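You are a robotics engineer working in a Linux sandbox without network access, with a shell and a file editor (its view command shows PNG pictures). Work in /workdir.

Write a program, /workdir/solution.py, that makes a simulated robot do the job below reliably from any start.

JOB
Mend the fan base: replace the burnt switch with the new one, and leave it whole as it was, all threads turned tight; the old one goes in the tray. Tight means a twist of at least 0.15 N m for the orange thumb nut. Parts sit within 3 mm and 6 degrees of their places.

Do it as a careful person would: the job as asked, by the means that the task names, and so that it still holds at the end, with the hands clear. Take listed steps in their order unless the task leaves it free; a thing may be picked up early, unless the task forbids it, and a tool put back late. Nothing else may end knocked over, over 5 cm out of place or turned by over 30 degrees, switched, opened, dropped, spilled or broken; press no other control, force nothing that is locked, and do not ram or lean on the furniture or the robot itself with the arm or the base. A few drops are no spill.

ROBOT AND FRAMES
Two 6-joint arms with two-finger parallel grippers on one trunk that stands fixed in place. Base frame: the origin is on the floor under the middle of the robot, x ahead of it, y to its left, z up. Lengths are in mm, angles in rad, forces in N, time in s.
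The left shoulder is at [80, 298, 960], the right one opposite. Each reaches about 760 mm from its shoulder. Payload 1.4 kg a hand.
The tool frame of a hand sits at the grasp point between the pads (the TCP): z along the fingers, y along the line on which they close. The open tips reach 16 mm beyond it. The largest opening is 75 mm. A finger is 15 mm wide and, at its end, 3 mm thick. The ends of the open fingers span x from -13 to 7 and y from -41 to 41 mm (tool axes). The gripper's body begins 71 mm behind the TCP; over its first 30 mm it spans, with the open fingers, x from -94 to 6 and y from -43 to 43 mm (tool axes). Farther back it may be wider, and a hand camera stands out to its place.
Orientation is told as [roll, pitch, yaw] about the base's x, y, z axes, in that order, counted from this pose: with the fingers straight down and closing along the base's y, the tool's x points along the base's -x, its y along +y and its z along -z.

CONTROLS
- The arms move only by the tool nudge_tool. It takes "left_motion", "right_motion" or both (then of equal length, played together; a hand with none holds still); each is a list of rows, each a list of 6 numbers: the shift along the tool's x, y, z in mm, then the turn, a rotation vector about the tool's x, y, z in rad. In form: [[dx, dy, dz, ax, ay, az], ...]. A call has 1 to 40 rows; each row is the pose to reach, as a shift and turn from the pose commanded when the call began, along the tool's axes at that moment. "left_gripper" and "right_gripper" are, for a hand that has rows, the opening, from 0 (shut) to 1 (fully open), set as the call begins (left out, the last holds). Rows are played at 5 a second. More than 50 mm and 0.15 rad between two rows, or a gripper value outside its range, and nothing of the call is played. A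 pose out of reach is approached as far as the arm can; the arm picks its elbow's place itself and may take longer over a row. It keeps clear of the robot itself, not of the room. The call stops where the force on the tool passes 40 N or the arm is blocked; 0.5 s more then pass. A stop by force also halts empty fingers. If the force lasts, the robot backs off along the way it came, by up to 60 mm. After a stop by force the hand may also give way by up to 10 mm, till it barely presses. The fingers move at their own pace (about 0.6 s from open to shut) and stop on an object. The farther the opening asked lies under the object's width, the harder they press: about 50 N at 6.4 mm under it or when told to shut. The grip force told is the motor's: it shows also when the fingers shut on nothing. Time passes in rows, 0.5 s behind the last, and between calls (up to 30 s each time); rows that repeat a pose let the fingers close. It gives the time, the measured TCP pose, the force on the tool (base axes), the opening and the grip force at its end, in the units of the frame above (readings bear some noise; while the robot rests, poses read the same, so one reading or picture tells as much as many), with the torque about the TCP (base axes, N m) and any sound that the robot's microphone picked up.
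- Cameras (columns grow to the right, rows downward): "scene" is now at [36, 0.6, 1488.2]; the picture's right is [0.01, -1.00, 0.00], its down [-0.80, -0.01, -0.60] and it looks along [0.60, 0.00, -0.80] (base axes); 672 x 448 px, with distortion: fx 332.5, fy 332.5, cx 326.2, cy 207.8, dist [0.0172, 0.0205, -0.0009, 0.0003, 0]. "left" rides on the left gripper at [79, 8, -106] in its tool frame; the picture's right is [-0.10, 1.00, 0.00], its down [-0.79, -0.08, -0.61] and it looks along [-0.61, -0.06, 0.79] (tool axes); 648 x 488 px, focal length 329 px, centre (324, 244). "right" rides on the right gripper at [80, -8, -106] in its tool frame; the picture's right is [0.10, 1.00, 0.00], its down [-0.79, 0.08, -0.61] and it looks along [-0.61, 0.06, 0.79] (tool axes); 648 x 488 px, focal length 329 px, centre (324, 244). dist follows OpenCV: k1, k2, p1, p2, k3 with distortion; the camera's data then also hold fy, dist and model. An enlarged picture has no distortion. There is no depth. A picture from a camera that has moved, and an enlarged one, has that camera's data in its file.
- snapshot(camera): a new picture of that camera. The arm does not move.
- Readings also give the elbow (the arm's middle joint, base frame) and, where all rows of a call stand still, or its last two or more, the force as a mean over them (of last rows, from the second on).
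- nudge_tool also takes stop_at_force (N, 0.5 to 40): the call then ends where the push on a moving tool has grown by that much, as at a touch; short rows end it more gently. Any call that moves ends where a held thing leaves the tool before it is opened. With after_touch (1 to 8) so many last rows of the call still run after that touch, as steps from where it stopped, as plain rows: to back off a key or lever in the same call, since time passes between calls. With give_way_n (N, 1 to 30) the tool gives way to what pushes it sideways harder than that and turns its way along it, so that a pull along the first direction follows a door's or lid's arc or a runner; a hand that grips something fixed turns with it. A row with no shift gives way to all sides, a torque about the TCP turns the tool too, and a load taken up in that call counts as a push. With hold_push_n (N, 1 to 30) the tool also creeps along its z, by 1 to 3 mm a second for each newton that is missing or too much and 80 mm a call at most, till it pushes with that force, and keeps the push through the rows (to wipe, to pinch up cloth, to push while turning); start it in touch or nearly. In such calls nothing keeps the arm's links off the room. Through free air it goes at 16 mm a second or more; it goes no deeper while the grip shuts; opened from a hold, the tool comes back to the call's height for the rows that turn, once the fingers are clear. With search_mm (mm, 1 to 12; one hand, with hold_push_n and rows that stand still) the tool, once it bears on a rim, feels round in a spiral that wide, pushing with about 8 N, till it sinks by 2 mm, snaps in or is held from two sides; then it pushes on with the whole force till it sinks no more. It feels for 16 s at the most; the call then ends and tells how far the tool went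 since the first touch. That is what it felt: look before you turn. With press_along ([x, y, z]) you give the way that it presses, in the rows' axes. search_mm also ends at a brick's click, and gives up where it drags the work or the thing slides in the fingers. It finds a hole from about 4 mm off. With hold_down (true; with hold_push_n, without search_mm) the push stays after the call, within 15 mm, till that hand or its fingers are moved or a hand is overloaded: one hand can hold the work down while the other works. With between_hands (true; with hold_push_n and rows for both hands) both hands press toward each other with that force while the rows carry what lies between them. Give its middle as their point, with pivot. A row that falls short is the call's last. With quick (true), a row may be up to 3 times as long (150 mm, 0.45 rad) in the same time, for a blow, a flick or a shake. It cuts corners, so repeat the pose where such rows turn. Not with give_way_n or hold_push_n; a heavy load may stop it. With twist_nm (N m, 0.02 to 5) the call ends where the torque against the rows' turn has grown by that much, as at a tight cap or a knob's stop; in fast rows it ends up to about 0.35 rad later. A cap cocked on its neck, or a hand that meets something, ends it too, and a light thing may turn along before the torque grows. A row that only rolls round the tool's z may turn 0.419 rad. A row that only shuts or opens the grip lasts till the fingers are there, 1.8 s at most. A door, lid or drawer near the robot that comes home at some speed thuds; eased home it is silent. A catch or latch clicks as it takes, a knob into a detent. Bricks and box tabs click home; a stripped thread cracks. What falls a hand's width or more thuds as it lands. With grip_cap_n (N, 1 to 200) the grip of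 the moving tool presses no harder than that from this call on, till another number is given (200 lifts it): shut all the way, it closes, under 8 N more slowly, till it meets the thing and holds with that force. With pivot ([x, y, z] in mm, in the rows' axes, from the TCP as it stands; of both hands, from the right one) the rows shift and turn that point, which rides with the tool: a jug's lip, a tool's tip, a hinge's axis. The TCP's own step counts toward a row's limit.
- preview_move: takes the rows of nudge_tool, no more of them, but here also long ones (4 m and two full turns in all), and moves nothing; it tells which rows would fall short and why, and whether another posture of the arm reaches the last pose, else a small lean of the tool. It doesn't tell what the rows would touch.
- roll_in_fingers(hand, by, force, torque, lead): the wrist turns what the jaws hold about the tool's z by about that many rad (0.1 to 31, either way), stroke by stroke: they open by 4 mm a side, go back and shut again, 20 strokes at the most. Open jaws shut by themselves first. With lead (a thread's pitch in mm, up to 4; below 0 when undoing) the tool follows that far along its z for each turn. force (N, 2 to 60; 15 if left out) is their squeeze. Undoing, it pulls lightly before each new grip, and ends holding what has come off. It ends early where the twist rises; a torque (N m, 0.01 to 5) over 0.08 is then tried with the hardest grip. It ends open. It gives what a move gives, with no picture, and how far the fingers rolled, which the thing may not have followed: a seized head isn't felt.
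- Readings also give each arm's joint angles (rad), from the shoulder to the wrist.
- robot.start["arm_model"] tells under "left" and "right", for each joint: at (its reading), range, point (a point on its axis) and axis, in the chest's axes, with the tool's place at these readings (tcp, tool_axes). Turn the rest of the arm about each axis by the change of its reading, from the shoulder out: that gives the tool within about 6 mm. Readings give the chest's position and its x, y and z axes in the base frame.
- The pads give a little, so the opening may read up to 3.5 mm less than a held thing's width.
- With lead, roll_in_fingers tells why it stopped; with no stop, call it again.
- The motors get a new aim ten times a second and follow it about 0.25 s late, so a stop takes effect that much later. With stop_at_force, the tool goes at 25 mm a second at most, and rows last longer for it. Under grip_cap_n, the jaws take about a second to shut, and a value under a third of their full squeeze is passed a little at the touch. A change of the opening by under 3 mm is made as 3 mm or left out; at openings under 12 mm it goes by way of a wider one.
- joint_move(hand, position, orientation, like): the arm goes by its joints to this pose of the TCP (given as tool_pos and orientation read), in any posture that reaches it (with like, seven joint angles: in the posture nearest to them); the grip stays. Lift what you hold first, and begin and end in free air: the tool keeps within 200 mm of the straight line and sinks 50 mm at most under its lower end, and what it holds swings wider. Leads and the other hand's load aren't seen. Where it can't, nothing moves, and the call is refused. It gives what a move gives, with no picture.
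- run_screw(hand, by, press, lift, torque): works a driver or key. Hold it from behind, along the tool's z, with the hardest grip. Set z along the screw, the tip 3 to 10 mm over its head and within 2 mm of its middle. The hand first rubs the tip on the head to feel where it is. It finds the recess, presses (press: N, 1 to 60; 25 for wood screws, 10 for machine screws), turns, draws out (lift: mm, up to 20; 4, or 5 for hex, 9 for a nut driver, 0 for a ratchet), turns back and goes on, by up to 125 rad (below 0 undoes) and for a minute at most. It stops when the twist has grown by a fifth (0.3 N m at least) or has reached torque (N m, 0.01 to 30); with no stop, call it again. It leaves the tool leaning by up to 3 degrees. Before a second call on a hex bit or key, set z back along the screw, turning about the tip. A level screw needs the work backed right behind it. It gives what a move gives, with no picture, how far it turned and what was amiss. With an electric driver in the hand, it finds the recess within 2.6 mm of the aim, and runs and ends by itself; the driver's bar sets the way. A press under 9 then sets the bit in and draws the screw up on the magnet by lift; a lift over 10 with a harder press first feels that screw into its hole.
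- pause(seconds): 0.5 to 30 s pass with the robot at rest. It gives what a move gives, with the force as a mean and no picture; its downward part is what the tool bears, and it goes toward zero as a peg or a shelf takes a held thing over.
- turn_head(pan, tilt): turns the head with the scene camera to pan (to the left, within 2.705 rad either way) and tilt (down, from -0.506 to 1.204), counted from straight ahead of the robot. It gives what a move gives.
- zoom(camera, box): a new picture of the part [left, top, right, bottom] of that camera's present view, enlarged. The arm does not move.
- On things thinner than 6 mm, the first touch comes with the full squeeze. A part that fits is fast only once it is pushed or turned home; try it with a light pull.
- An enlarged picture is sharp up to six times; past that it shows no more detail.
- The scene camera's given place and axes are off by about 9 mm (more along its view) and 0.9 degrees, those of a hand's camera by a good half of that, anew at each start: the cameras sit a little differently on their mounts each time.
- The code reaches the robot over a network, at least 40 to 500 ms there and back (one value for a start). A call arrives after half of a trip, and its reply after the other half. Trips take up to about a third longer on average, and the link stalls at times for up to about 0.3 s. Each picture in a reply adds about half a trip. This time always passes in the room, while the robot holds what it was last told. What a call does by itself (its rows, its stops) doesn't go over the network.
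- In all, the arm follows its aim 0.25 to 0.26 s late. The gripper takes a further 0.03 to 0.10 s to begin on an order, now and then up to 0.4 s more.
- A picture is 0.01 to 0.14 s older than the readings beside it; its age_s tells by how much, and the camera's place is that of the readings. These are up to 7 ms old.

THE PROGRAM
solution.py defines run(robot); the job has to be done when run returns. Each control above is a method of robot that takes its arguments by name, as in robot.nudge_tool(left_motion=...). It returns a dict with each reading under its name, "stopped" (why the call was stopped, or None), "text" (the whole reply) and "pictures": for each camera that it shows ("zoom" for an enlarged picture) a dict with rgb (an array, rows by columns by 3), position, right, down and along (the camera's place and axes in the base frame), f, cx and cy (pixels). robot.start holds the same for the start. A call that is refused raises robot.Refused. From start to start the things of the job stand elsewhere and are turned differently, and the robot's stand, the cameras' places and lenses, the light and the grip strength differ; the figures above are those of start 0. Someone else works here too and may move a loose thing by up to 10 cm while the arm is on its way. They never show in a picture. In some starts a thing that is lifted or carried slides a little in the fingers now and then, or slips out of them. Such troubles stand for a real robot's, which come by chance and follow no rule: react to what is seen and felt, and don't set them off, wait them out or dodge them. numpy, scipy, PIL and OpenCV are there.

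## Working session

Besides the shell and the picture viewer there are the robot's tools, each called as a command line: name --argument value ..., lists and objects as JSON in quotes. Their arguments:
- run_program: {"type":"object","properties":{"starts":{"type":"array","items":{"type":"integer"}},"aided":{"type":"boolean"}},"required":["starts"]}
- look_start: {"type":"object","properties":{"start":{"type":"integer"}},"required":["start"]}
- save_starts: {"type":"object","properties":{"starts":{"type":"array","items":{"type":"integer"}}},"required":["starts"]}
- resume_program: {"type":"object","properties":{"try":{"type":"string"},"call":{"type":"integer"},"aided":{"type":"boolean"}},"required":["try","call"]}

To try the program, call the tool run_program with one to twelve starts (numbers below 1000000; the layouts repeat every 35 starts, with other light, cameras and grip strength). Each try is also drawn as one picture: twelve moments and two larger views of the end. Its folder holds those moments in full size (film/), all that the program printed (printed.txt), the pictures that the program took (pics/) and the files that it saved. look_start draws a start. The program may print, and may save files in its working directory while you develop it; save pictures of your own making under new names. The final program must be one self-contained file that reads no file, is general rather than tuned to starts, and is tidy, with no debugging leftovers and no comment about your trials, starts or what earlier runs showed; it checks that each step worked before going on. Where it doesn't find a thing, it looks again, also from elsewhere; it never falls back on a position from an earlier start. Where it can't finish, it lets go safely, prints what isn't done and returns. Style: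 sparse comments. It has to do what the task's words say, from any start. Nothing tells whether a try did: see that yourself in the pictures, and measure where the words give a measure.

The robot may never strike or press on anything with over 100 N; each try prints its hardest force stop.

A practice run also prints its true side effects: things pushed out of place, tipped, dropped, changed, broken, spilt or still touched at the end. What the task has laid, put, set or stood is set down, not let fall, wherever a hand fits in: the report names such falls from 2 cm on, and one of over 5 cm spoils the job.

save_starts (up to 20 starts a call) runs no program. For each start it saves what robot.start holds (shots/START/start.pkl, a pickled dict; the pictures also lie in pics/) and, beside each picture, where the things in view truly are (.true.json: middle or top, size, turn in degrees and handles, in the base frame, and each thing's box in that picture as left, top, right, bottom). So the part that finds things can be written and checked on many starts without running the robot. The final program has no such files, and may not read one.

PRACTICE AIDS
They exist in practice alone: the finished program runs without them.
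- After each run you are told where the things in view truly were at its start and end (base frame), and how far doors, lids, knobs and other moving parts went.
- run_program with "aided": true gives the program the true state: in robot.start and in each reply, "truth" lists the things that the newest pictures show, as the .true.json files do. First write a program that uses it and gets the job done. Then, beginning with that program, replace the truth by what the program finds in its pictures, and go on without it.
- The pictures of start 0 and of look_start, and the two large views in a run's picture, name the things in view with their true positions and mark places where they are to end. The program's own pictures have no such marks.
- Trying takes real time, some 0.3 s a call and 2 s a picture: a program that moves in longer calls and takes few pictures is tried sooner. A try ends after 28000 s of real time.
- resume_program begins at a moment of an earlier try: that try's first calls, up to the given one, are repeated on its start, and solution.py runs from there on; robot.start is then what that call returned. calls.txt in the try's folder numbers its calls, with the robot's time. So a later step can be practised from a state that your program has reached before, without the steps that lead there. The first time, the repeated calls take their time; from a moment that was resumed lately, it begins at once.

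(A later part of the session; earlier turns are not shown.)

```bash
cd /workdir && cat src/h_plan.py
```

```text
# ---------------------------------------------------------------- planning

ALL_ROUND = grid_moves(turns=np.arange(24) * 15 * DEG)
STOPOVER, BLIND = 2.5, 1.5
# For tight spots: the cost of a grip that is off the middle, shallower, rolled, begun with less opening, or askew.
GRIP_CHANGES = [(abs(x) + 0.4 * z + abs(roll) / 0.1 + narrower / 6 + abs(askew) / 0.1, x,
                 shift(z=12 - z) @ pose(rz(askew) @ rx(roll)) @ shift(z=-12), narrower, askew)
                for (narrower, askew), x, z, roll in itertools.product([(0, 0), (6, 0), (0, 0.35), (0, -0.35)],
                                                                       (0, 1, -1, 2, -2), (0, 2.5), (0, 0.14, -0.14))]


def guard_cost(readings, skin):
    """The robot keeps its hands off its own shelf, going by its readings."""
    cost, near = np.zeros(len(readings)), readings[:, 0, 3] < SHELF.corners[:, 0].max() + 150
    P = skin @ readings[near, :3, :3].transpose(0, 2, 1) + readings[near, None, :3, 3]
    apart = (np.abs(P - SHELF.middle) - np.ptp(SHELF.corners, axis=0) / 2).max(2).min(1)
    cost[near] = np.where(apart < 3, np.inf, 5 * np.exp(-np.maximum(apart, 0) / 8))
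    return cost


def ease(arm, terrain, tools, width, lift):
    """The cost of each tool pose; infinite where the arm cannot come down to it from lift above."""
    cost = np.full(len(tools), np.inf)
    high = raised(tools, lift)
    spare = np.minimum(arm.spare(tools), np.maximum(arm.spare(high), arm.spare(leaned(arm.hand, high, 3 * DEG))))
    k = np.flatnonzero(spare > 0)
    if len(k) == 0:
        return cost
    skin, q = hand_skin(arm.hand, width), arm.joints_for(tools[k])
    tips, body = skin[skin[:, 2] > -12], skin[skin[:, 2] <= -12]
    readings, (_, hinge, wrist) = arm_points(arm.hand, q)
    cost[k] = np.exp(-spare[k] / 0.09) + 1.5 * np.exp((Q_LOW[2] - q[:, 2]) / 0.1) + guard_cost(readings, skin)
    cost[k[np.minimum(terrain.above(wrist, 44), terrain.above(hinge, 44)) < 48]] = np.inf
    for points, margin, least, price in ((tips, 2, 0.5, np.inf), (body, 0, 0, np.inf), (body, 2, 2, 3), (tips, 6, 0.5, 0.5)):
        k = np.flatnonzero(np.isfinite(cost))
        cost[k[terrain.gaps(tools[k], points, margin) < least]] += price
    for margin, weight in ((6, 1.), (14, 0.5)):
        cost[k] += weight * np.exp(-np.maximum(terrain.gaps(tools[k], body, margin), -4) / 7)
    for T in arm.shunned:
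        like = np.einsum('nij,ij->n', tools[:, :3, :3], T[:3, :3]) > 1 + 2 * np.cos(12 * DEG)
        cost += 1.5 * (like & (np.linalg.norm((tools[:, :3, 3] - T[:3, 3]) * [1, 1, 0.4], axis=1) < 40))
    return cost


def leaning(tools):
    return np.arccos(np.clip(-tools[..., 2, 2], -1, 1))


def route(arm, terrain, goal, skin):
    """Tool poses that lead to the goal, as low as they can and clear of everything."""
    start = arm.pose
    first, last = arm.joints_for(start), arm.joints_for(goal)
    count = int(2 + max(gap(start, goal)[0] / 18, np.abs(last - first).max() / 0.09))
    t = np.linspace(0, 1, count)[:, None]
    swept = arm.pose_at(first + t * (last - first))
    line = start[:3, 3] + t * (goal[:3, 3] - start[:3, 3])
    aside = np.cross(UP, line[-1] - line[0])
    best = (np.inf, None)
    for places in [swept[:, :3, 3]] + [line + bulge * np.sin(np.pi * t) * aside for bulge in (0, .2, -.2, .4, -.4)]:
        path = swept.copy()
        path[:, :3, 3] = places
        for _ in range(2):
            lowest = path[:, 2, 3] + np.maximum(22 - terrain.gaps(path, skin, 20), 0)
            path[:, 2, 3] = np.minimum(np.maximum.accumulate(lowest), np.maximum.accumulate(lowest[::-1])[::-1])
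            q = np.clip(arm.joints_for(path, 0.4), Q_LOW - 0.05, Q_HIGH + 0.05)
            path = arm.pose_at(q)
        steps = np.linalg.norm(np.diff(np.r_[line[:1], path[:, :3, 3], line[-1:]], axis=0), axis=1)
        room = terrain.gaps(path, skin, 10).min()
        cost = steps.sum() + 3 * path[:, 2, 3].mean() + 40 * max(15 - room, 0) + 2 * (steps[0] + steps[-1])
        smooth = (np.abs(np.diff(q, axis=0)).max(1) < 0.25 + steps[1:-1] / 200).all()
        if room > 3 and smooth and cost < best[0]:
            best = (cost, path)
    if best[1] is None:
        arm.shunned.append(goal)
        raise Trouble(f'the {arm.hand} hand finds no free way')
    return list(best[1])


def vantage(room, arm, point, distance, but=()):
    """A tool pose from which the hand's camera looks at a point from about that far."""
    toward = np.arctan2(*(point - shoulder(arm.hand))[1::-1])
    tries, costs = [], []
    for turn, lean, far in itertools.product(span(1.5, 0.25), np.arange(-0.5, 0.7, 0.1), (1, 1.25, 1.5, 1.8, 2.2)):
        R = tool_axes(toward + turn, lean)
        tries.append(pose(R, point - R @ (arm.mount[:3, 3] + far * distance * unit([-0.4, 0, 0.92]))))
        costs.append(far + 0.1 * abs(turn) + 0.3 * abs(lean))
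    tries, terrain = np.array(tries), room.terrain()
    costs += ease(arm, terrain, tries, 75, 0) + 9 * (terrain.gaps(tries, hand_skin(arm.hand, 75), 20) < 25)
    solids = room.solids(but) + room.trunk()[:1]
    around, best = point + np.r_[[6 * UP], outline(10, 10, 0)], (None, np.inf)
    for k in np.argsort(costs)[:(costs < 9).sum()]:
        if costs[k] < best[1]:
            hidden = behind(solids, apply(tries[k], arm.mount[:3, 3]), around)
            cost = np.inf if hidden[0] else costs[k] + 2 * hidden.mean()
            best = min(best, (tries[k], cost), key=lambda pair: pair[1])
    return best


class Goal:
    """Poses at which a part may end, with their costs; suits tells which tool poses may leave it there."""

    def __init__(self, poses, costs=0., fine=False, suits=None):
        self.poses, self.costs, self.fine, self.suits = np.array(poses), np.zeros(len(poses)) + costs, fine, suits


def free_places(room, part, rests, wish, count):
    """Poses on the bare table, at the spots that cost least by their room and by wish, and those costs."""
    taken = room.solids([part]) + [s for other in room.parts if other is not part for s in other.reserved]
    room_left = ndimage.distance_transform_edt(room.bare & ~footprint(taken)) * CELL
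    spots = np.dstack(np.meshgrid(MAP_X[::8], MAP_Y[::8], [room.table], indexing='ij')).reshape(-1, 3)
    inner = np.ptp(part.shape.corners[:, :2], axis=0).min() / 2
    free = room_left[cells(spots)] - inner
    reach = np.min([np.abs(np.linalg.norm((spots - shoulder(hand))[:, :2], axis=1) - 370) for hand in SIDE], 0)
    brink = ndimage.distance_transform_edt(room.top)[cells(spots)] * CELL - min(inner, 30)
    costs = wish(spots) + np.exp(-free / 30) + 2.5 * np.exp(-brink / 35) + (reach / (220 if part.small else 110)) ** 2
    costs += sum(3 * (np.linalg.norm((spots - T[:3, 3])[:, :2], axis=1) < 50) for arm in room.arms for T in arm.shunned)
    costs[free < 12] = np.inf
    chosen = []
    for k in np.argsort(costs)[:np.isfinite(costs).sum()]:
        if len(chosen) < count and all(np.linalg.norm(spots[k] - spots[other]) > 40 for other in chosen):
            chosen.append(k)
    poses, prices = [], []
    for rest in rests:
        rest = shift(*-apply(rest, part.shape.middle)[:2]) @ rest
        for k, T in itertools.product(chosen, ALL_ROUND @ rest):
            T = shift(*spots[k]) @ T
            if room_left[cells(apply(T, part.skin))].min() > 8:
                poses.append(T)
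                prices.append(costs[k])
    return np.reshape(poses, (-1, 4, 4)), np.array(prices)


class Plan:
    """The cheapest way to get a part to its goal, putting it down in between for another grip or hand if need be."""

    def __init__(self, room, part, goal, but=()):
        self.room, self.arms, self.part, self.goal = room, room.arms, part, goal
        self.terrain = room.terrain([part, *but])
        self.usable = np.where(part.usable, 0, np.inf)
        self.held = (self.costs(goal.poses, goal.fine, goal.suits) + goal.costs[:, None, None]).min(0, initial=np.inf) + self.usable
        # Going by a stopover gets dearer each time, so that two plans cannot take turns for ever.
        self.stops, self.stopover = None, STOPOVER * (1 + max(part.stopovers - 2, 0))

    def add_stops(self):
        """Works out the cost of going on from each stopover, and lowers that of holding the part by each grip."""
        if self.stops is not None:
            return
        part, ends = self.part, (self.part.middle, self.goal.poses[self.goal.costs.argmin(), :3, 3])
        self.stops, prices = free_places(self.room, part, part.rests[:3], lambda P: sum(np.linalg.norm(P - e, axis=1) for e in ends) / 900, 36)
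        self.slack = np.array([part.slack_at(T) for T in self.stops])
        take = self.costs(self.stops)
        rings = take.reshape(len(take), len(self.arms), -1, part.ring)
        give = np.min([np.roll(rings, k, 3).reshape(take.shape) + self.tilting(k * part.step, 0)[:, None, None] for k in range(-2, 3)], 0)
        for _ in range(3):
            self.onward = self.stopover + prices + (take + self.held).min((1, 2))
            self.held = np.minimum(self.held, (give + self.onward[:, None, None]).min(0, initial=np.inf) + self.usable)

    def tilting(self, angle, more):
        return np.where(abs(angle) <= self.slack + more, 0.4 * (angle / self.slack) ** 2, np.inf)

    def price(self, arm, tools, opening, fine, suits):
        """The cost of holding the part with the tool at each pose."""
        cost = np.full(len(tools), np.inf)
        k = (np.abs(tools[:, 2, 1]) < 0.45) & (tools[:, 2, 2] < -0.45)
        if suits is not None:
            k[k] = suits(arm, tools[k])
        cost[k] = ease(arm, self.terrain, tools[k], opening, self.part.lift if fine else 40)
        k = np.isfinite(cost) & (not fine)
        cost[k] += BLIND * (self.terrain.gaps(tools[k], SIGHT_LINE, 2) < 0)
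        return cost + (3 if fine else 0.5) * leaning(tools) ** 2 + 3 * tools[:, 2, 1] ** 2

    def costs(self, poses, fine=False, suits=None, change=np.eye(4), narrower=0):
        """By pose, arm and grip."""
        part = self.part
        costs = np.empty((len(poses), len(self.arms), len(part.grips)))
        for (a, arm), width in itertools.product(enumerate(self.arms), set(part.widths)):
            k = part.widths == width
            tools = (poses[:, None] @ (part.grips[k] @ change)).reshape(-1, 4, 4)
            costs[:, a, k] = self.price(arm, tools, part.opening(width) - narrower, fine, suits).reshape(len(poses), k.sum())
        return costs + (part.widths != part.widths[0]) * (3 if fine else 0.1)

    def grip(self):
        """The arm, the grip, its width and the opening with which to take the part from where it lies, if there are any."""
        part = self.part
        take = self.costs(part.pose[None], part.seated)[0]
        if not (take + self.held).min() < (take + self.usable).min() + self.held.min() + self.stopover:
            self.add_stops()
        best = (np.inf, None)
        for penalty, aside, change, narrower, askew in GRIP_CHANGES[:1 if part.seated else None]:
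            if penalty + self.held.min() < best[0] and (part.twins == 1 or not askew):
                along, change = (np.eye(4), shift(3 * aside) @ change) if part.small else (shift(y=12 * aside), change)
                costs = self.costs((part.pose @ along)[None], part.seated, None, change, narrower)[0] + self.held + penalty
                a, g = np.unravel_index(costs.argmin(), costs.shape)
                if costs[a, g] < best[0]:
                    grip = along @ part.grips[g] @ change
                    width = np.ptp(part.shape.corners @ grip[:3, 1]) - 1 if askew else part.widths[g]
                    best = (costs[a, g], self.arms[a], grip, width, part.opening(part.widths[g]) - narrower)
        if best[1] is not None: trace('plan', self, *best)  # DEV
        return None if best[1] is None else best[1:]

    def drag(self):
        """For a part that lies too tightly to be gripped: the arm, the tool pose with the shut tips on it, and where to drag it."""
        part = self.part
        skin, body = apply(part.pose, part.skin), apply(part.pose, part.shape.solids[0].corners)
        ways = np.array([way for way in grid_moves(span(42, 7), span(42, 7))[:, :3, 3] if 10 < np.linalg.norm(way) < 45])
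        passed = skin + np.linspace(0.2, 1, 5)[:, None, None, None] * ways[:, None] + 4 * UP
        costs = 60 * (self.terrain.above(passed, 0) < 0).mean(2).max(0) + 6 * (self.terrain.above(passed[-1], 14) < 0).mean(1)
        take = self.costs(np.array([shift(*way) @ part.pose for way in ways])) + self.held
        costs += 0.5 * np.minimum(take.min((1, 2)), 26) + np.linalg.norm(ways, axis=1) / 50
        top = np.r_[body.mean(0)[:2], body[:, 2].max()]
        leans = np.array([pose(ry(ahead) @ rx(aside) @ FINGERS_DOWN) for ahead in span(0.6, 0.06) for aside in span(0.75, 0.15)])
        spots = shift(*top - 2 * UP) @ grid_moves(span(5, 5), span(5, 5), turns=np.arange(24) * 15 * DEG)
        pressing = (spots[:, None] @ leans @ shift(-1, 0, -16)).reshape(-1, 4, 4)
        awkward = leaning(pressing) ** 2 + np.repeat(np.linalg.norm(spots[:, :2, 3] - top[:2], axis=1) / 2, len(leans))
        best = (np.inf, None)
        for arm in self.arms:
            first = np.concatenate([ease(arm, self.terrain, tools, 0, 25) for tools in np.array_split(pressing, 18)]) + awkward
            few = np.argsort(first)[:min(60, np.isfinite(first).sum())]
            for k in np.argsort(costs)[:40 * (len(few) > 0)]:
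                eases = np.max([ease(arm, self.terrain, shift(*t * ways[k]) @ pressing[few], 0, 25) for t in (0, 0.5, 1)], 0) + awkward[few]
                tool = raised(pressing[few[eases.argmin()]], 2)
                best = min(best, (costs[k] + eases.min(), arm, tool, ways[k]), key=lambda choice: choice[0])
        if best[1] is None:
            raise Trouble(f'no hand can reach the {part.name}')
        return best[1:]

    def leaving(self, tools, fine=False, suits=None):
        """The cost of letting go at each tool pose; a part that has slid up in the fingers may end just short of the table."""
        arm, opening = self.part.arm, self.part.opening(self.part.width)
        costs = self.price(arm, tools, opening, fine, suits)
        return costs if fine else np.minimum(costs, self.price(arm, raised(tools, 4), opening, fine, suits) + 1.5)

    def place(self):
        """Where to put the part that a hand holds, and whether that is the goal."""
        part, goal = self.part, self.goal
        grip = inv(part.in_hand)
        ends = self.leaving(goal.poses @ grip, goal.fine, goal.suits) + (np.inf if goal.fine and part.slid else goal.costs)
        best = (ends.min(), goal.poses[ends.argmin()], True)
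        if best[0] < self.held.min() + self.stopover:
            return best[1:]
        self.add_stops()
        for angle in span(2 * part.step, part.step / 2):
            point = shift(*apply(part.in_hand, part.shape.middle))
            tools = self.stops @ grip @ point @ pose(ry(angle)) @ inv(point)
            tools[:, 2, 3] -= self.terrain.gaps(tools @ part.in_hand, part.shape.corners, 0)
            costs = self.leaving(tools) + self.tilting(angle, 2 * DEG) + self.onward
            if costs.min(initial=np.inf) < best[0]:
                best = (costs.min(), tools[costs.argmin()] @ part.in_hand, False)
        if not np.isfinite(best[0]):
            raise Trouble(f'there is no place for the {part.name}')
        return best[1:]


def parking(room, part):
    """Places on the table for a part that is taken off the base."""
    def wish(P):
        crowd = sum(np.exp(-(np.linalg.norm(P - t.middle, axis=1) - part.shape.radius) / 70) for t in (room.new, room.tray) if t.pose is not None)
        return np.linalg.norm(P - part.home[:3, 3], axis=1) / 250 + 2 * crowd

    poses, costs = free_places(room, part, part.rests[:1], wish, 40)
    if len(poses) == 0:
        raise Trouble(f'there is no room for the {part.name}')
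    return Goal(poses, costs)


def tray_floor(room, part):
    spots = room.tray.pose @ grid_moves((0, -22, 22), zs=[4])
    rests = [shift(*-apply(rest, part.shape.middle)[:2]) @ rest for rest in part.rests]
    return Goal([S @ T @ rest for S in spots for T in ALL_ROUND for rest in rests], np.repeat([0, 0.5, 0.5], len(ALL_ROUND) * len(rests)))


def in_seat(room, part):
    return Goal([part.home], fine=True)


def stroke_for(room, nut):
    """The arm that turns a nut best, and the tool poses of its anticlockwise stroke."""
    terrain, step = room.terrain([nut]), 8 * DEG
    best = (np.inf, None, None)
    for arm, g in itertools.product(room.arms, range(-8, 7)):
        tools = nut.home @ grid_moves(turns=np.arange(90) * step) @ nut.grips[g % nut.ring]
        costs = ease(arm, terrain, tools, nut.opening(nut.widths[0]), 18) / 2 + 2 * leaning(tools) ** 2
        for i, n in itertools.product(range(45), range(5, 26)):
            cost = costs[i:i + n].max() + 2 / ((n - 1) * step)
            if cost < best[0]:
                best = (cost, arm, tools[i:i + n])
    if best[1] is None:
        raise Trouble(f'no hand can turn the {nut.name}')
    return best[1:]


def sweep(stroke):
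    """The anticlockwise turns that a stroke makes."""
    return (len(stroke) - 1) * heading(stroke[1] @ inv(stroke[0])) / (2 * np.pi)


def about(nut, angles):
    """The motions that turn things about a nut's stud."""
    return nut.home @ grid_moves(turns=angles) @ inv(nut.home)


def on_stud(room, nut):
    """The nut on its stud, held so that the hand can go on clockwise."""
    terrain = room.terrain([nut])

    def suits(arm, tools):
        return np.all([ease(arm, terrain, M @ tools, nut.opening(nut.widths[0]), 18) < 4 for M in about(nut, [-24 * DEG, -48 * DEG])], 0)

    return Goal(nut.home @ grid_moves(turns=np.arange(45) * 8 * DEG), suits=suits)
```

```bash
cd /workdir && cat src/c_vis.py
```

```text
# ---------------------------------------------------------------- pictures

LAYERS = {'grey': lambda r, g, b: (r + g + b) / 3, 'dark': lambda r, g, b: -np.maximum(np.maximum(r, g), b),
          'pale': lambda r, g, b: np.minimum(r, b), 'orange': lambda r, g, b: r - b, 'blue': lambda r, g, b: b - r,
          'red': lambda r, g, b: r - g}


def ratio(a, b):
    return (a - b) / (a + b + 8)


TINTS = {'blue': lambda r, g, b, view: (ratio(b, r) + view.warmth - 0.18) / 0.07,
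         'red': lambda r, g, b, view: (ratio(r, g) - ratio(g, b) - 0.16) / 0.08,
         'orange': lambda r, g, b, view: np.maximum(np.minimum(ratio(g, b) - 0.28, ratio(r, g) - 0.06),
                                                    np.minimum(ratio(r, b) - 0.14, -0.001)) / 0.05,
         'dark': lambda r, g, b, view: (0.5 - np.maximum(r, b) / view.white) / 0.15}


class View:
    """A picture. told is the camera's place as the robot gives it, cam the best estimate of it."""

    def __init__(self, pic, earlier=None):
        self.rgb = np.ascontiguousarray(pic['rgb'])
        self.f, self.c = float(pic['f']), np.array([pic['cx'], pic['cy']], float) - 0.5
        if pic.get('dist') is not None:
            lens = np.array([[self.f, 0, self.c[0]], [0, pic.get('fy', self.f), self.c[1]], [0, 0, 1]])
            flat = lens.copy()
            flat[1, 1] = self.f
            maps = cv2.initUndistortRectifyMap(lens, np.array(pic['dist'], float), None, flat, self.rgb.shape[1::-1], cv2.CV_32FC1)
            self.rgb = cv2.remap(self.rgb, *maps, cv2.INTER_LINEAR, borderMode=cv2.BORDER_REPLICATE)
        self.h, self.w = self.rgb.shape[:2]
        self.channels = cv2.GaussianBlur(self.rgb.astype(np.float32), (0, 0), 0.7).transpose(2, 0, 1)
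        self.white = max(np.percentile(self.channels.max(0), 85), 0.8 * earlier.white if earlier else 1)
        r, g, b = self.channels
        self.warmth = earlier.warmth if earlier else np.clip(np.median(ratio(r, b)[g >= np.median(g)]), 0.02, 0.07)
        axes = np.c_[pic['right'], pic['down'], pic['along']]
        self.told = pose(Rotation.from_matrix(axes).as_matrix(), pic['position'])
        self.cam = self.told
        self.hand = []
        self.cache = {}

    def project(self, Pc):
        Pc = np.asarray(Pc, float)
        return Pc[..., :2] / np.maximum(Pc[..., 2:], 1.) * self.f + self.c

    def pixel(self, P):
        return self.project(apply(inv(self.cam), P))

    def rays(self, uv):
        uv = (np.asarray(uv, float) - self.c) / self.f
        return np.concatenate([uv, np.ones(uv.shape[:-1] + (1,))], -1)

    def on_plane(self, uv, z):
        d = self.rays(uv) @ self.cam[:3, :3].T
        return self.cam[:3, 3] + d * ((z - self.cam[2, 3]) / np.minimum(d[..., 2:], -1e-3))

    def inside(self, uv, margin=2):
        return (uv > margin).all(-1) & (uv < np.array([self.w, self.h]) - 1 - margin).all(-1)

    def shows(self, Pc, blockers=()):
        """Which points, given in the camera's frame, are in plain sight and not just beside a nearer thing's outline."""
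        seen = self.inside(self.project(Pc)) & (Pc[:, 2] > 10)
        nearer = Pc * (1 - 25 / np.linalg.norm(Pc, axis=1, keepdims=True))
        for s in self.hand:
            seen &= ~s.hides(np.zeros(3), Pc, 0.5)
        for s in blockers:
            seen &= ~s.hides(np.zeros(3), Pc, -0.3) & ~s.hides(np.zeros(3), nearer, 2)
        return seen

    def box(self, P, margin):
        """The part of the picture to enlarge so that it shows these points, with a margin in mm."""
        Pc = apply(inv(self.cam), P)
        uv, size = self.project(Pc), np.array([self.w, self.h])
        share = (np.ptp(uv, axis=0) + 2 * margin * self.f / max(Pc[:, 2].min(), 50)) / size
        half = size * np.clip(share.max(), 1 / 6, 1) / 2
        middle = np.clip((uv.min(0) + uv.max(0)) / 2, half, size - half)
        return [int(round(x)) for x in np.r_[middle - half, middle + half]]

    def layer(self, name):
        if name not in self.cache:
            self.cache[name] = LAYERS[name](*self.channels)
        return self.cache[name]

    def tint(self, name):
        """From -1 to 1, how surely each pixel has this colour."""
        if (name,) not in self.cache:
            self.cache[name, ] = np.clip(TINTS[name](*self.channels, self), -1, 1).astype(np.float32)
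        return self.cache[name, ]

    def mask(self, solids, grow=0):
        """The pixels that solids in the room cover."""
        mask = np.zeros((self.h, self.w), np.uint8)
        for s in placed(solids, inv(self.cam)):
            if s.corners[:, 2].min() > 1:
                cv2.fillConvexPoly(mask, cv2.convexHull(self.project(s.corners).round().astype(np.int32)), 1)
            else:
                coarse = np.moveaxis(np.mgrid[0:self.h:4, 0:self.w:4][::-1], 0, 2) + 1.5
                mask |= cv2.resize(np.isfinite(s.entry(np.zeros(3), self.rays(coarse))).astype(np.uint8), (self.w, self.h))
        return cv2.dilate(mask, np.ones((2 * grow + 1,) * 2, np.uint8)) > 0

    def slopes(self, name, blur):
        if (name, blur) not in self.cache:
            im = cv2.GaussianBlur(self.layer(name), (0, 0), blur)
            g = np.dstack([cv2.Sobel(im, cv2.CV_32F, 1, 0), cv2.Sobel(im, cv2.CV_32F, 0, 1)]) * (blur / 8)
            self.cache[name, blur] = g / (np.linalg.norm(g, axis=2, keepdims=True) + 4)
        return self.cache[name, blur]

    def sample(self, name, uv):
        uv = np.asarray(uv, np.float32)
        flat = uv.reshape(-1, uv.shape[-2], 2)
        return cv2.remap(self.layer(name), flat[..., 0], flat[..., 1], cv2.INTER_LINEAR,
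                         borderMode=cv2.BORDER_REPLICATE).reshape(uv.shape[:-1])


class Edges:
    """Points along a thing's edges: place, direction, the side on which the layer is higher, and that layer."""

    def __init__(self):
        self.P, self.D, self.B, self.layer = np.zeros((0, 3)), np.zeros((0, 3)), np.zeros((0, 3)), np.zeros(0, 'U6')

    def add(self, P, D, B, layer):
        self.P = np.r_[self.P, P]
        self.D = np.r_[self.D, np.broadcast_to(D, P.shape)]
        self.B = np.r_[self.B, np.broadcast_to(B, P.shape)]
        self.layer = np.r_[self.layer, np.broadcast_to(layer, len(P))]
        return self

    def line(self, a, b, high=(0, 0, 0), layer='grey', n=8):
        a, b = np.array(a, float), np.array(b, float)
        t = (np.arange(n)[:, None] + 0.75) / (n + 0.5)
        return self.add(a + (b - a) * t, unit(b - a), np.array(high, float), layer)

    def loop(self, corners, inward, layer='grey', step=4.):
        """A level outline; inward is 1 if the inside is higher, -1 if lower, 0 if it may be either."""
        for a, b in zip(corners, np.roll(corners, -1, 0)):
            self.line(a, b, inward * np.cross(UP, unit(b - a)), layer, max(2, int(np.linalg.norm(b - a) / step + 0.3)))
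        return self

    def ring(self, middle, r, inward, layer='grey', n=24):
        a = np.arange(n) * 2 * np.pi / n
        out = np.c_[np.cos(a), np.sin(a), 0 * a]
        return self.add(middle + r * out, np.cross(UP, out), -inward * out, layer)

    def join(self, other, T=np.eye(4)):
        return self.add(apply(T, other.P), other.D @ T[:3, :3].T, other.B @ T[:3, :3].T, other.layer)

    def only(self, keep):
        return Edges().add(self.P[keep], self.D[keep], self.B[keep], self.layer[keep])

    def thinned(self, most):
        return self.only(np.arange(len(self.P)) % (1 + len(self.P) // most) == 0)

    def seen(self, view, T, blockers=()):
        """The part in plain sight, with the thing at T and the blockers in the camera's frame."""
        return self.only(view.shows(apply(T, self.P), blockers))


def edge_normals(view, e, T):
    Pc = apply(T, e.P)
    t = view.project(Pc + e.D @ T[:3, :3].T * 0.1) - view.project(Pc)
    return np.c_[-t[:, 1], t[:, 0]] / np.maximum(np.linalg.norm(t, axis=1, keepdims=True), 1e-9)


def edge_motion(view, e, T, n):
    """How far each point moves across its edge in the picture for each part of a twist."""
    Pc = apply(T, e.P)
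    G = np.c_[n, -(n * Pc[:, :2]).sum(1) / Pc[:, 2]] * (view.f / Pc[:, 2:]) @ T[:3, :3]
    return np.c_[G, np.cross(e.P, G)]


def match_edges(view, e, T, reach):
    """For each point: the best step in the picture within reach, the edge's normal and a weight."""
    Pc, n = apply(T, e.P), edge_normals(view, e, T)
    uv, t = view.project(Pc), n[:, ::-1] * [1, -1]
    sign = np.sign(((view.project(Pc + e.B @ T[:3, :3].T * 0.1) - uv) * n).sum(1))[:, None]
    s = span(np.ceil(reach) + 1, 0.5)
    grid = uv[:, None, None] + span(1.5, 1.5)[:, None, None] * t[:, None, None] + s[:, None] * n[:, None, None]
    profile = np.zeros((len(uv), len(s)))
    for name in set(e.layer):
        profile[e.layer == name] = view.sample(name, grid[e.layer == name]).mean(1)
    g, s = profile[:, 2:] - profile[:, :-2], s[1:-1]
    g = np.where(sign == 0, np.abs(g), g * sign) * view.inside(uv)[:, None]
    peak = np.zeros_like(g)
    peak[:, 1:-1] = g[:, 1:-1] * ((g[:, 1:-1] >= g[:, :-2]) & (g[:, 1:-1] > g[:, 2:]) & (g[:, 1:-1] > 2))
    i, j = np.arange(len(g)), np.argmax(np.sqrt(np.abs(peak)) * np.exp(-0.5 * (s / reach) ** 2), 1)
    top, j = peak[i, j], np.clip(j, 1, len(s) - 2)
    a, b, c = g[i, j - 1], g[i, j], g[i, j + 1]
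    off = s[j] + np.clip(0.25 * (a - c) / np.minimum(a - 2 * b + c, -1e-6), -0.5, 0.5)
    return uv + n * off[:, None], n, top / (top + 8.)


class Fit:
    """Moves a model (T takes it to the camera's frame) onto the picture's edges.

    spread is the covariance of the twist from the pose that was expected."""

    def __init__(self, view, e, T, reaches, spread, expected=None):
        expected = T if expected is None else expected
        stiff = np.linalg.inv(np.diag(np.square(spread)) if np.ndim(spread) == 1 else spread)
        self.T, self.share, self.count, self.info = T, 0., 0, np.zeros((6, 6))
        if len(e.P) < 6:
            return
        for reach in reaches:
            q, n, w = match_edges(view, e, T, reach)
            scale = max(0.5, reach / 3)
            for _ in range(3):
                r = ((view.project(apply(T, e.P)) - q) * n).sum(1)
                J = edge_motion(view, e, T, n)
                weight = w / (1 + (r / scale) ** 2) ** 2 / (4 * scale ** 2)
                self.info = J.T @ (J * weight[:, None])
                T = T @ twist(np.linalg.solve(self.info + stiff, -J.T @ (weight * r) - stiff @ untwist(inv(expected) @ T)))
        self.good = (np.abs(r) < max(0.8, reaches[-1] / 3)) & (w > 0)
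        self.T, self.share, self.count = T, self.good.mean(), int(self.good.sum())


def score_poses(view, e, Ts, blur=1.5):
    """How well the model's edges agree with the picture at each of many poses, from 0 to 1."""
    if len(e.P) == 0:
        return np.zeros(len(Ts))
    scores = []
    P, D, B = (x.astype(np.float32) for x in (e.P, e.D, e.B))
    for chunk in np.array_split(np.asarray(Ts, np.float32), 1 + len(Ts) * max(len(P), 16) // 300000):
        Rt = chunk[:, :3, :3].transpose(0, 2, 1)
        Pc, Dc, Bc = P @ Rt + chunk[:, None, :3, 3], D @ Rt, B @ Rt
        xy = Pc[..., :2] / np.maximum(Pc[..., 2:], 1)
        t = Dc[..., :2] - xy * Dc[..., 2:]
        n = t[..., ::-1] * np.float32([-1, 1]) / (np.linalg.norm(t, axis=2, keepdims=True) + 1e-9)
        sign = np.sign((n * (Bc[..., :2] - xy * Bc[..., 2:])).sum(2))
        uv = (xy * view.f + view.c).astype(np.float32)
        total = 0
        for name in set(e.layer):
            k = e.layer == name
            s = (cv2.remap(view.slopes(name, blur), uv[:, k, 0], uv[:, k, 1], cv2.INTER_LINEAR) * n[:, k]).sum(2)
            total = total + (np.where(sign[:, k] == 0, s, np.maximum(s * sign[:, k], 0)) ** 2).sum(1)
        scores.append(total / len(P))
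    return np.concatenate(scores)


def best_pose(view, e, Ts, blur=1.5):
    return Ts[score_poses(view, e.thinned(120), Ts, blur).argmax()]


def finger_edges(width):
    e = Edges()
    for side in (1, -1):
        flip, out = np.array([1, side, 1]), np.array([0, side, 0])
        for a, b, sign, n in [((5.9, 3.45, 11.9), (5.85, 6.88, -7.1), 1, 10), ((6.23, 8.51, -14.1), (6.21, 19.86, -41.1), 1, 14),
                              ((6.57, 0.03, 16), (-4.64, -0.06, 16), -1, 5), ((-4.64, -0.06, 16), (-17.05, 0, 2.9), -1, 8),
                              ((-17.05, 0, 2.9), (-31.94, 0.94, -14.1), -1, 12)]:
            e.line(a * flip + out * width / 2, b * flip + out * width / 2, sign * out, n=n)
        e.line((6.57, side * (width / 2 + 0.3), 14.9), (6.57, side * (width / 2 + 2.2), 14.9), UP, n=3)
    return e


def find_mount(view, hand, width):
    """Where a hand's camera truly sits in the tool frame, from the outline of the fingers."""
    e, told = finger_edges(width), inv(TOLD_MOUNT[hand])
    T = best_pose(view, e, grid_moves(span(14, 1), span(14, 1), span(24, 3)) @ told)
    fit = Fit(view, e, T, [4, 3, 2, 2], (8, 8, 8, .007, .007, .007), told)
    return inv(fit.T), fit.share
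```

```bash
cd /workdir && cat dev/off.py; cat dev/mk.sh; cat dev/final.sh; ls dev; cat dev/devhead.py 2>/dev/null | head -150
```

```text
exec(open('/workdir/dev/mock.py').read().split("if __name"+"__")[0])
def room_from(run,n):
    k=int(run.split('start')[1])%35
    R=ROOM[0]=Room(FakeRobot(pickle.load(open(f'shots/{k}/start.pkl','rb'))))
    restore(R,pickle.load(open(f'runs/{run}/state{n}.pkl','rb')))
    return R
def pic_of(run,c):
    calls=[int(l.split()[0]) for l in open(f'runs/{run}/calls.txt') if l.split()[-1] in('snapshot','zoom')]
    pics=sorted((f for f in glob.glob(f'runs/{run}/pics/*.png') if not os.path.basename(f).startswith('000')),key=lambda f:int(os.path.basename(f).split('_')[0]))
    calls=calls[-len(pics):]
    return pics[calls.index(c)]
#!/bin/sh
# usage: mk.sh [resume pickle] ; env LAST, TRIES
cd /workdir
cat src/*.py dev/devlog.py > solution.py
echo "RESUME='$1'; LAST=${LAST:-99}; TRIES=${TRIES:-6}" >> solution.py
cat dev/main.py >> solution.py
#!/bin/sh
cd /workdir
cat src/*.py | grep -v '# DEV$' > solution.py
python - <<'P'
import re,ast,collections
s=open('/workdir/solution.py').read(); t=ast.parse(s)
words=collections.Counter(re.findall(r'\w+',s))
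names=[n.name for n in ast.walk(t) if isinstance(n,(ast.FunctionDef,ast.ClassDef))]+[x.id for n in t.body if isinstance(n,ast.Assign) for tg in n.targets for x in ast.walk(tg) if isinstance(x,ast.Name)]
print('unused:',[n for n in names if words[n]<2],'| trace' ,words['trace'],'| lines',s.count('\n'),'| longest',max(map(len,s.split('\n'))))
attrs={x.attr for x in ast.walk(t) if isinstance(x,ast.Attribute) and isinstance(x.ctx,ast.Store)}-{x.attr for x in ast.walk(t) if isinstance(x,ast.Attribute) and isinstance(x.ctx,ast.Load)}
print('stored only:',attrs)
exec(compile(s,'solution.py','exec'),{})
P
a.png
b.png
ba.py
devlog.py
ed.py
ev.sh
exp0.py
exp1.py
exp2.py
exp3.py
exp4.py
exp5.py
exp6.py
exp7.py
final.sh
fingerpar.pkl
io_.py
kin.py
lg.sh
lib.py
m1.pkl
m1.py
m2.pkl
m2.py
m3.pkl
m3.py
m4.py
m5.py
m6.py
m7.py
main.py
map.py
mk.sh
mkx.sh
mock.py
models.py
mont.py
off.py
s140.pkl
scenes0.png
scenes1.png
scenes2.png
summ.py
t1.py
t10.py
t11.py
t12.py
t13.py
t14.py
t15.py
t16.py
t17.py
t18.py
t19.py
t2.py
t20.py
t21.py
t22.py
t23.py
t24.py
t25.py
t26.py
t27.py
t28.py
t29.py
t3.py
t30.py
t31.py
t32.py
t4.py
t5.py
t6.py
t7.py
t8.py
t9.py
vis.py
```

```bash
cd /workdir && cat src/d_body.py | sed -n 1,175p
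```

```text
# ---------------------------------------------------------------- finding shapes in pictures

class Shape:
    """Convex pieces, each with its colour (None: its edges are not looked for), and marks on them.

    rim: the edges by which it is looked for on the table. rough: how far the true surface strays from the pieces."""

    def __init__(self, pieces, step, marks=None, rim=None, rough=0.1):
        self.pieces, self.marks, self.rim, self.rough = pieces, marks or Edges(), rim or marks, rough
        self.solids, self.colours = [s for s, _ in pieces], np.array([c or '' for _, c in pieces])
        self.corners = np.concatenate([s.corners for s in self.solids])
        self.middle = (self.corners.min(0) + self.corners.max(0)) / 2
        self.radius = np.linalg.norm(self.corners - self.middle, axis=1).max()
        rows = []
        for k in np.flatnonzero(self.colours):
            hull = ConvexHull(self.solids[k].corners)
            normals = hull.equations[:, :3]
            for (i, j), other in np.ndenumerate(hull.neighbors):
                if other > i and normals[i] @ normals[other] < 0.999:
                    a, b = hull.points[np.sort(np.delete(hull.simplices[i], j))]
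                    n = max(1, round(np.linalg.norm(b - a) / step))
                    rows += [np.r_[a + (b - a) * (m + 0.75) / (n + 0.5), unit(b - a), normals[i], normals[other], k] for m in range(n)]
        self.rows = np.reshape(rows, (-1, 13))

    def edges(self, eye):
        """The outlines, folds and marks that are seen from a point."""
        P, D, N1, N2, owner = np.split(self.rows, [3, 6, 9, 12], 1)
        sight = (eye - P) / np.linalg.norm(eye - P, axis=1, keepdims=True)
        a, b = (sight * N1).sum(1), (sight * N2).sum(1)
        rim = a * b < 0
        fold = (np.minimum(a, b) > 0.2) & ((N1 * N2).sum(1) < 0.6)
        P, D, out, colour, rim = (x[rim | fold] for x in (P, D, N1 + N2, self.colours[owner[:, 0].astype(int)], rim))
        plain = rim & (colour != 'grey')
        for s, c in self.pieces:
            plain &= ~((colour == c) & np.isfinite(s.entry(eye, P + 0.7 * out - eye)))
        e = Edges().add(P, D, -out * plain[:, None], np.where(plain, colour, 'grey')).join(self.marks)
        return e.only(~np.any([s.hides(eye, e.P, -0.15) for s in self.solids], 0))

    def paint(self, T, rays):
        """The colour that each of the camera's rays meets, with the shape at T in the camera's frame."""
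        depth = np.array([s.entry(inv(T)[:3, 3], rays @ T[:3, :3]) for s in self.solids])
        return np.where(np.isfinite(depth.min(0)), self.colours[depth.argmin(0)], '')


def track(view, shape, expected, spread, blockers=()):
    """Fits a shape that is expected at a pose, within the spread; all is in the camera's frame."""
    def edges(T):
        return shape.edges(inv(T)[:3, 3]).seen(view, T, placed(blockers, T @ inv(expected)))

    e = edges(expected)
    if len(e.P) < 12:
        return Fit(view, Edges(), expected, [], spread)
    root = np.linalg.cholesky(spread + 1e-10 * np.eye(6))
    J = edge_motion(view, e, expected, edge_normals(view, e, expected)) @ root
    sizes, modes = np.linalg.eigh(J.T @ J / len(J))
    sizes, modes = np.sqrt(np.maximum(sizes[2:], 1e-6)), root @ modes[:, 2:]
    step = 1.5
    while np.prod(2 * np.floor(2.5 * sizes / step) + 1) > 5000:
        step *= 1.15
    grid = np.reshape(np.meshgrid(*[span(np.floor(2.5 * s / step), 1) * step / s for s in sizes]), (4, -1)).T
    tries = expected @ twists(grid @ modes.T)
    scores = score_poses(view, e.thinned(140), tries, round(max(1., 0.6 * step), 1)) * np.exp(-0.015 * (grid ** 2).sum(1))
    fine = max(np.clip(view.f / 600, 1, 1.6), 1.5 * shape.rough * view.f / apply(expected, shape.middle)[2])
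    fits = []
    for _ in range(3):
        k = scores.argmax()
        rough = Fit(view, edges(tries[k]), tries[k], [2 * step + 3, 1.5 * step + 2, step + 2], 3 * spread, expected)
        fits.append(Fit(view, edges(rough.T), rough.T, np.array([4, 3, 2, 2]) * fine, 2 * spread, expected))
        scores[np.linalg.norm((grid - grid[k]) * sizes, axis=1) < 2.5 * step] = 0
        if fits[-1].share > 0.7:
            break
    return max(fits, key=lambda fit: fit.share * fit.count)


def window(view, shape, T, size, n):
    """A square grid of pixels round a shape, so many of its radii wide."""
    middle = apply(T, shape.middle)
    line = (np.arange(n) - (n - 1) / 2) * size * shape.radius * view.f / middle[2] / n
    return (view.project(middle) + np.dstack(np.meshgrid(line, line))).astype(np.float32)


def tints_in(view, shape, uv, depth, blockers):
    """The picture's colours on a grid of pixels; 0 where something stands before that depth."""
    clear = view.shows(view.rays(uv).reshape(-1, 3) * depth, blockers).reshape(uv.shape[:2])
    blur = max(0.3, (uv[0, 1, 0] - uv[0, 0, 0]) / 2.5)
    return {c: cv2.remap(cv2.GaussianBlur(view.tint(c), (0, 0), blur), uv, None, cv2.INTER_LINEAR) * clear
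            for c in set(shape.colours) & set(TINTS)}


def stencil(painted, colour):
    """Weights that favour the colour where it is painted, and its absence just outside and where grey is."""
    own = (painted == colour).astype(np.float32)
    around = cv2.dilate(own, np.ones((5, 5))) * (painted == '') + (painted == 'grey') * (colour == 'blue') * 2
    return (own - 0.5 * around) * (0.5 if colour == 'dark' else 1)


def likeness(view, shape, T, blockers=()):
    """From -1 to 1, how well the picture's colours agree with the shape at T."""
    uv = window(view, shape, T, 2.4, 40)
    painted = shape.paint(T, view.rays(uv))
    tints = tints_in(view, shape, uv, apply(T, shape.middle)[2] - 0.5 * shape.radius, blockers)
    pairs = [(stencil(painted, c) * (t != 0), t) for c, t in tints.items()]
    return sum((w * t).sum() for w, t in pairs) / (sum(np.abs(w).sum() for w, _ in pairs) + 10)


def likely_poses(view, shape, tries, blockers, count):
    """Slides each of the poses, which share a middle, over the picture's colours, and gives the best few."""
    middle = apply(tries[0], shape.middle)
    uv = window(view, shape, tries[0], 4.8, 56)
    tints = tints_in(view, shape, uv, middle[2] - shape.radius, blockers)
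    rays = view.rays(uv[14:42, 14:42])
    found = []
    for T in tries:
        painted = shape.paint(T, rays)
        scores = sum(cv2.matchTemplate(t.astype(np.float32), stencil(painted, c).astype(np.float32), cv2.TM_CCORR) for c, t in tints.items())
        _, score, _, at = cv2.minMaxLoc(scores)
        found.append((score, shift(*(np.array(at) - 14) * 4.8 * shape.radius / 56) @ T))
    best = []
    for _, T in sorted(found, key=lambda pair: -pair[0]):
        if len(best) < count and all(gap(T, other)[1] > 0.4 for other in best):
            best.append(T)
    return best
```

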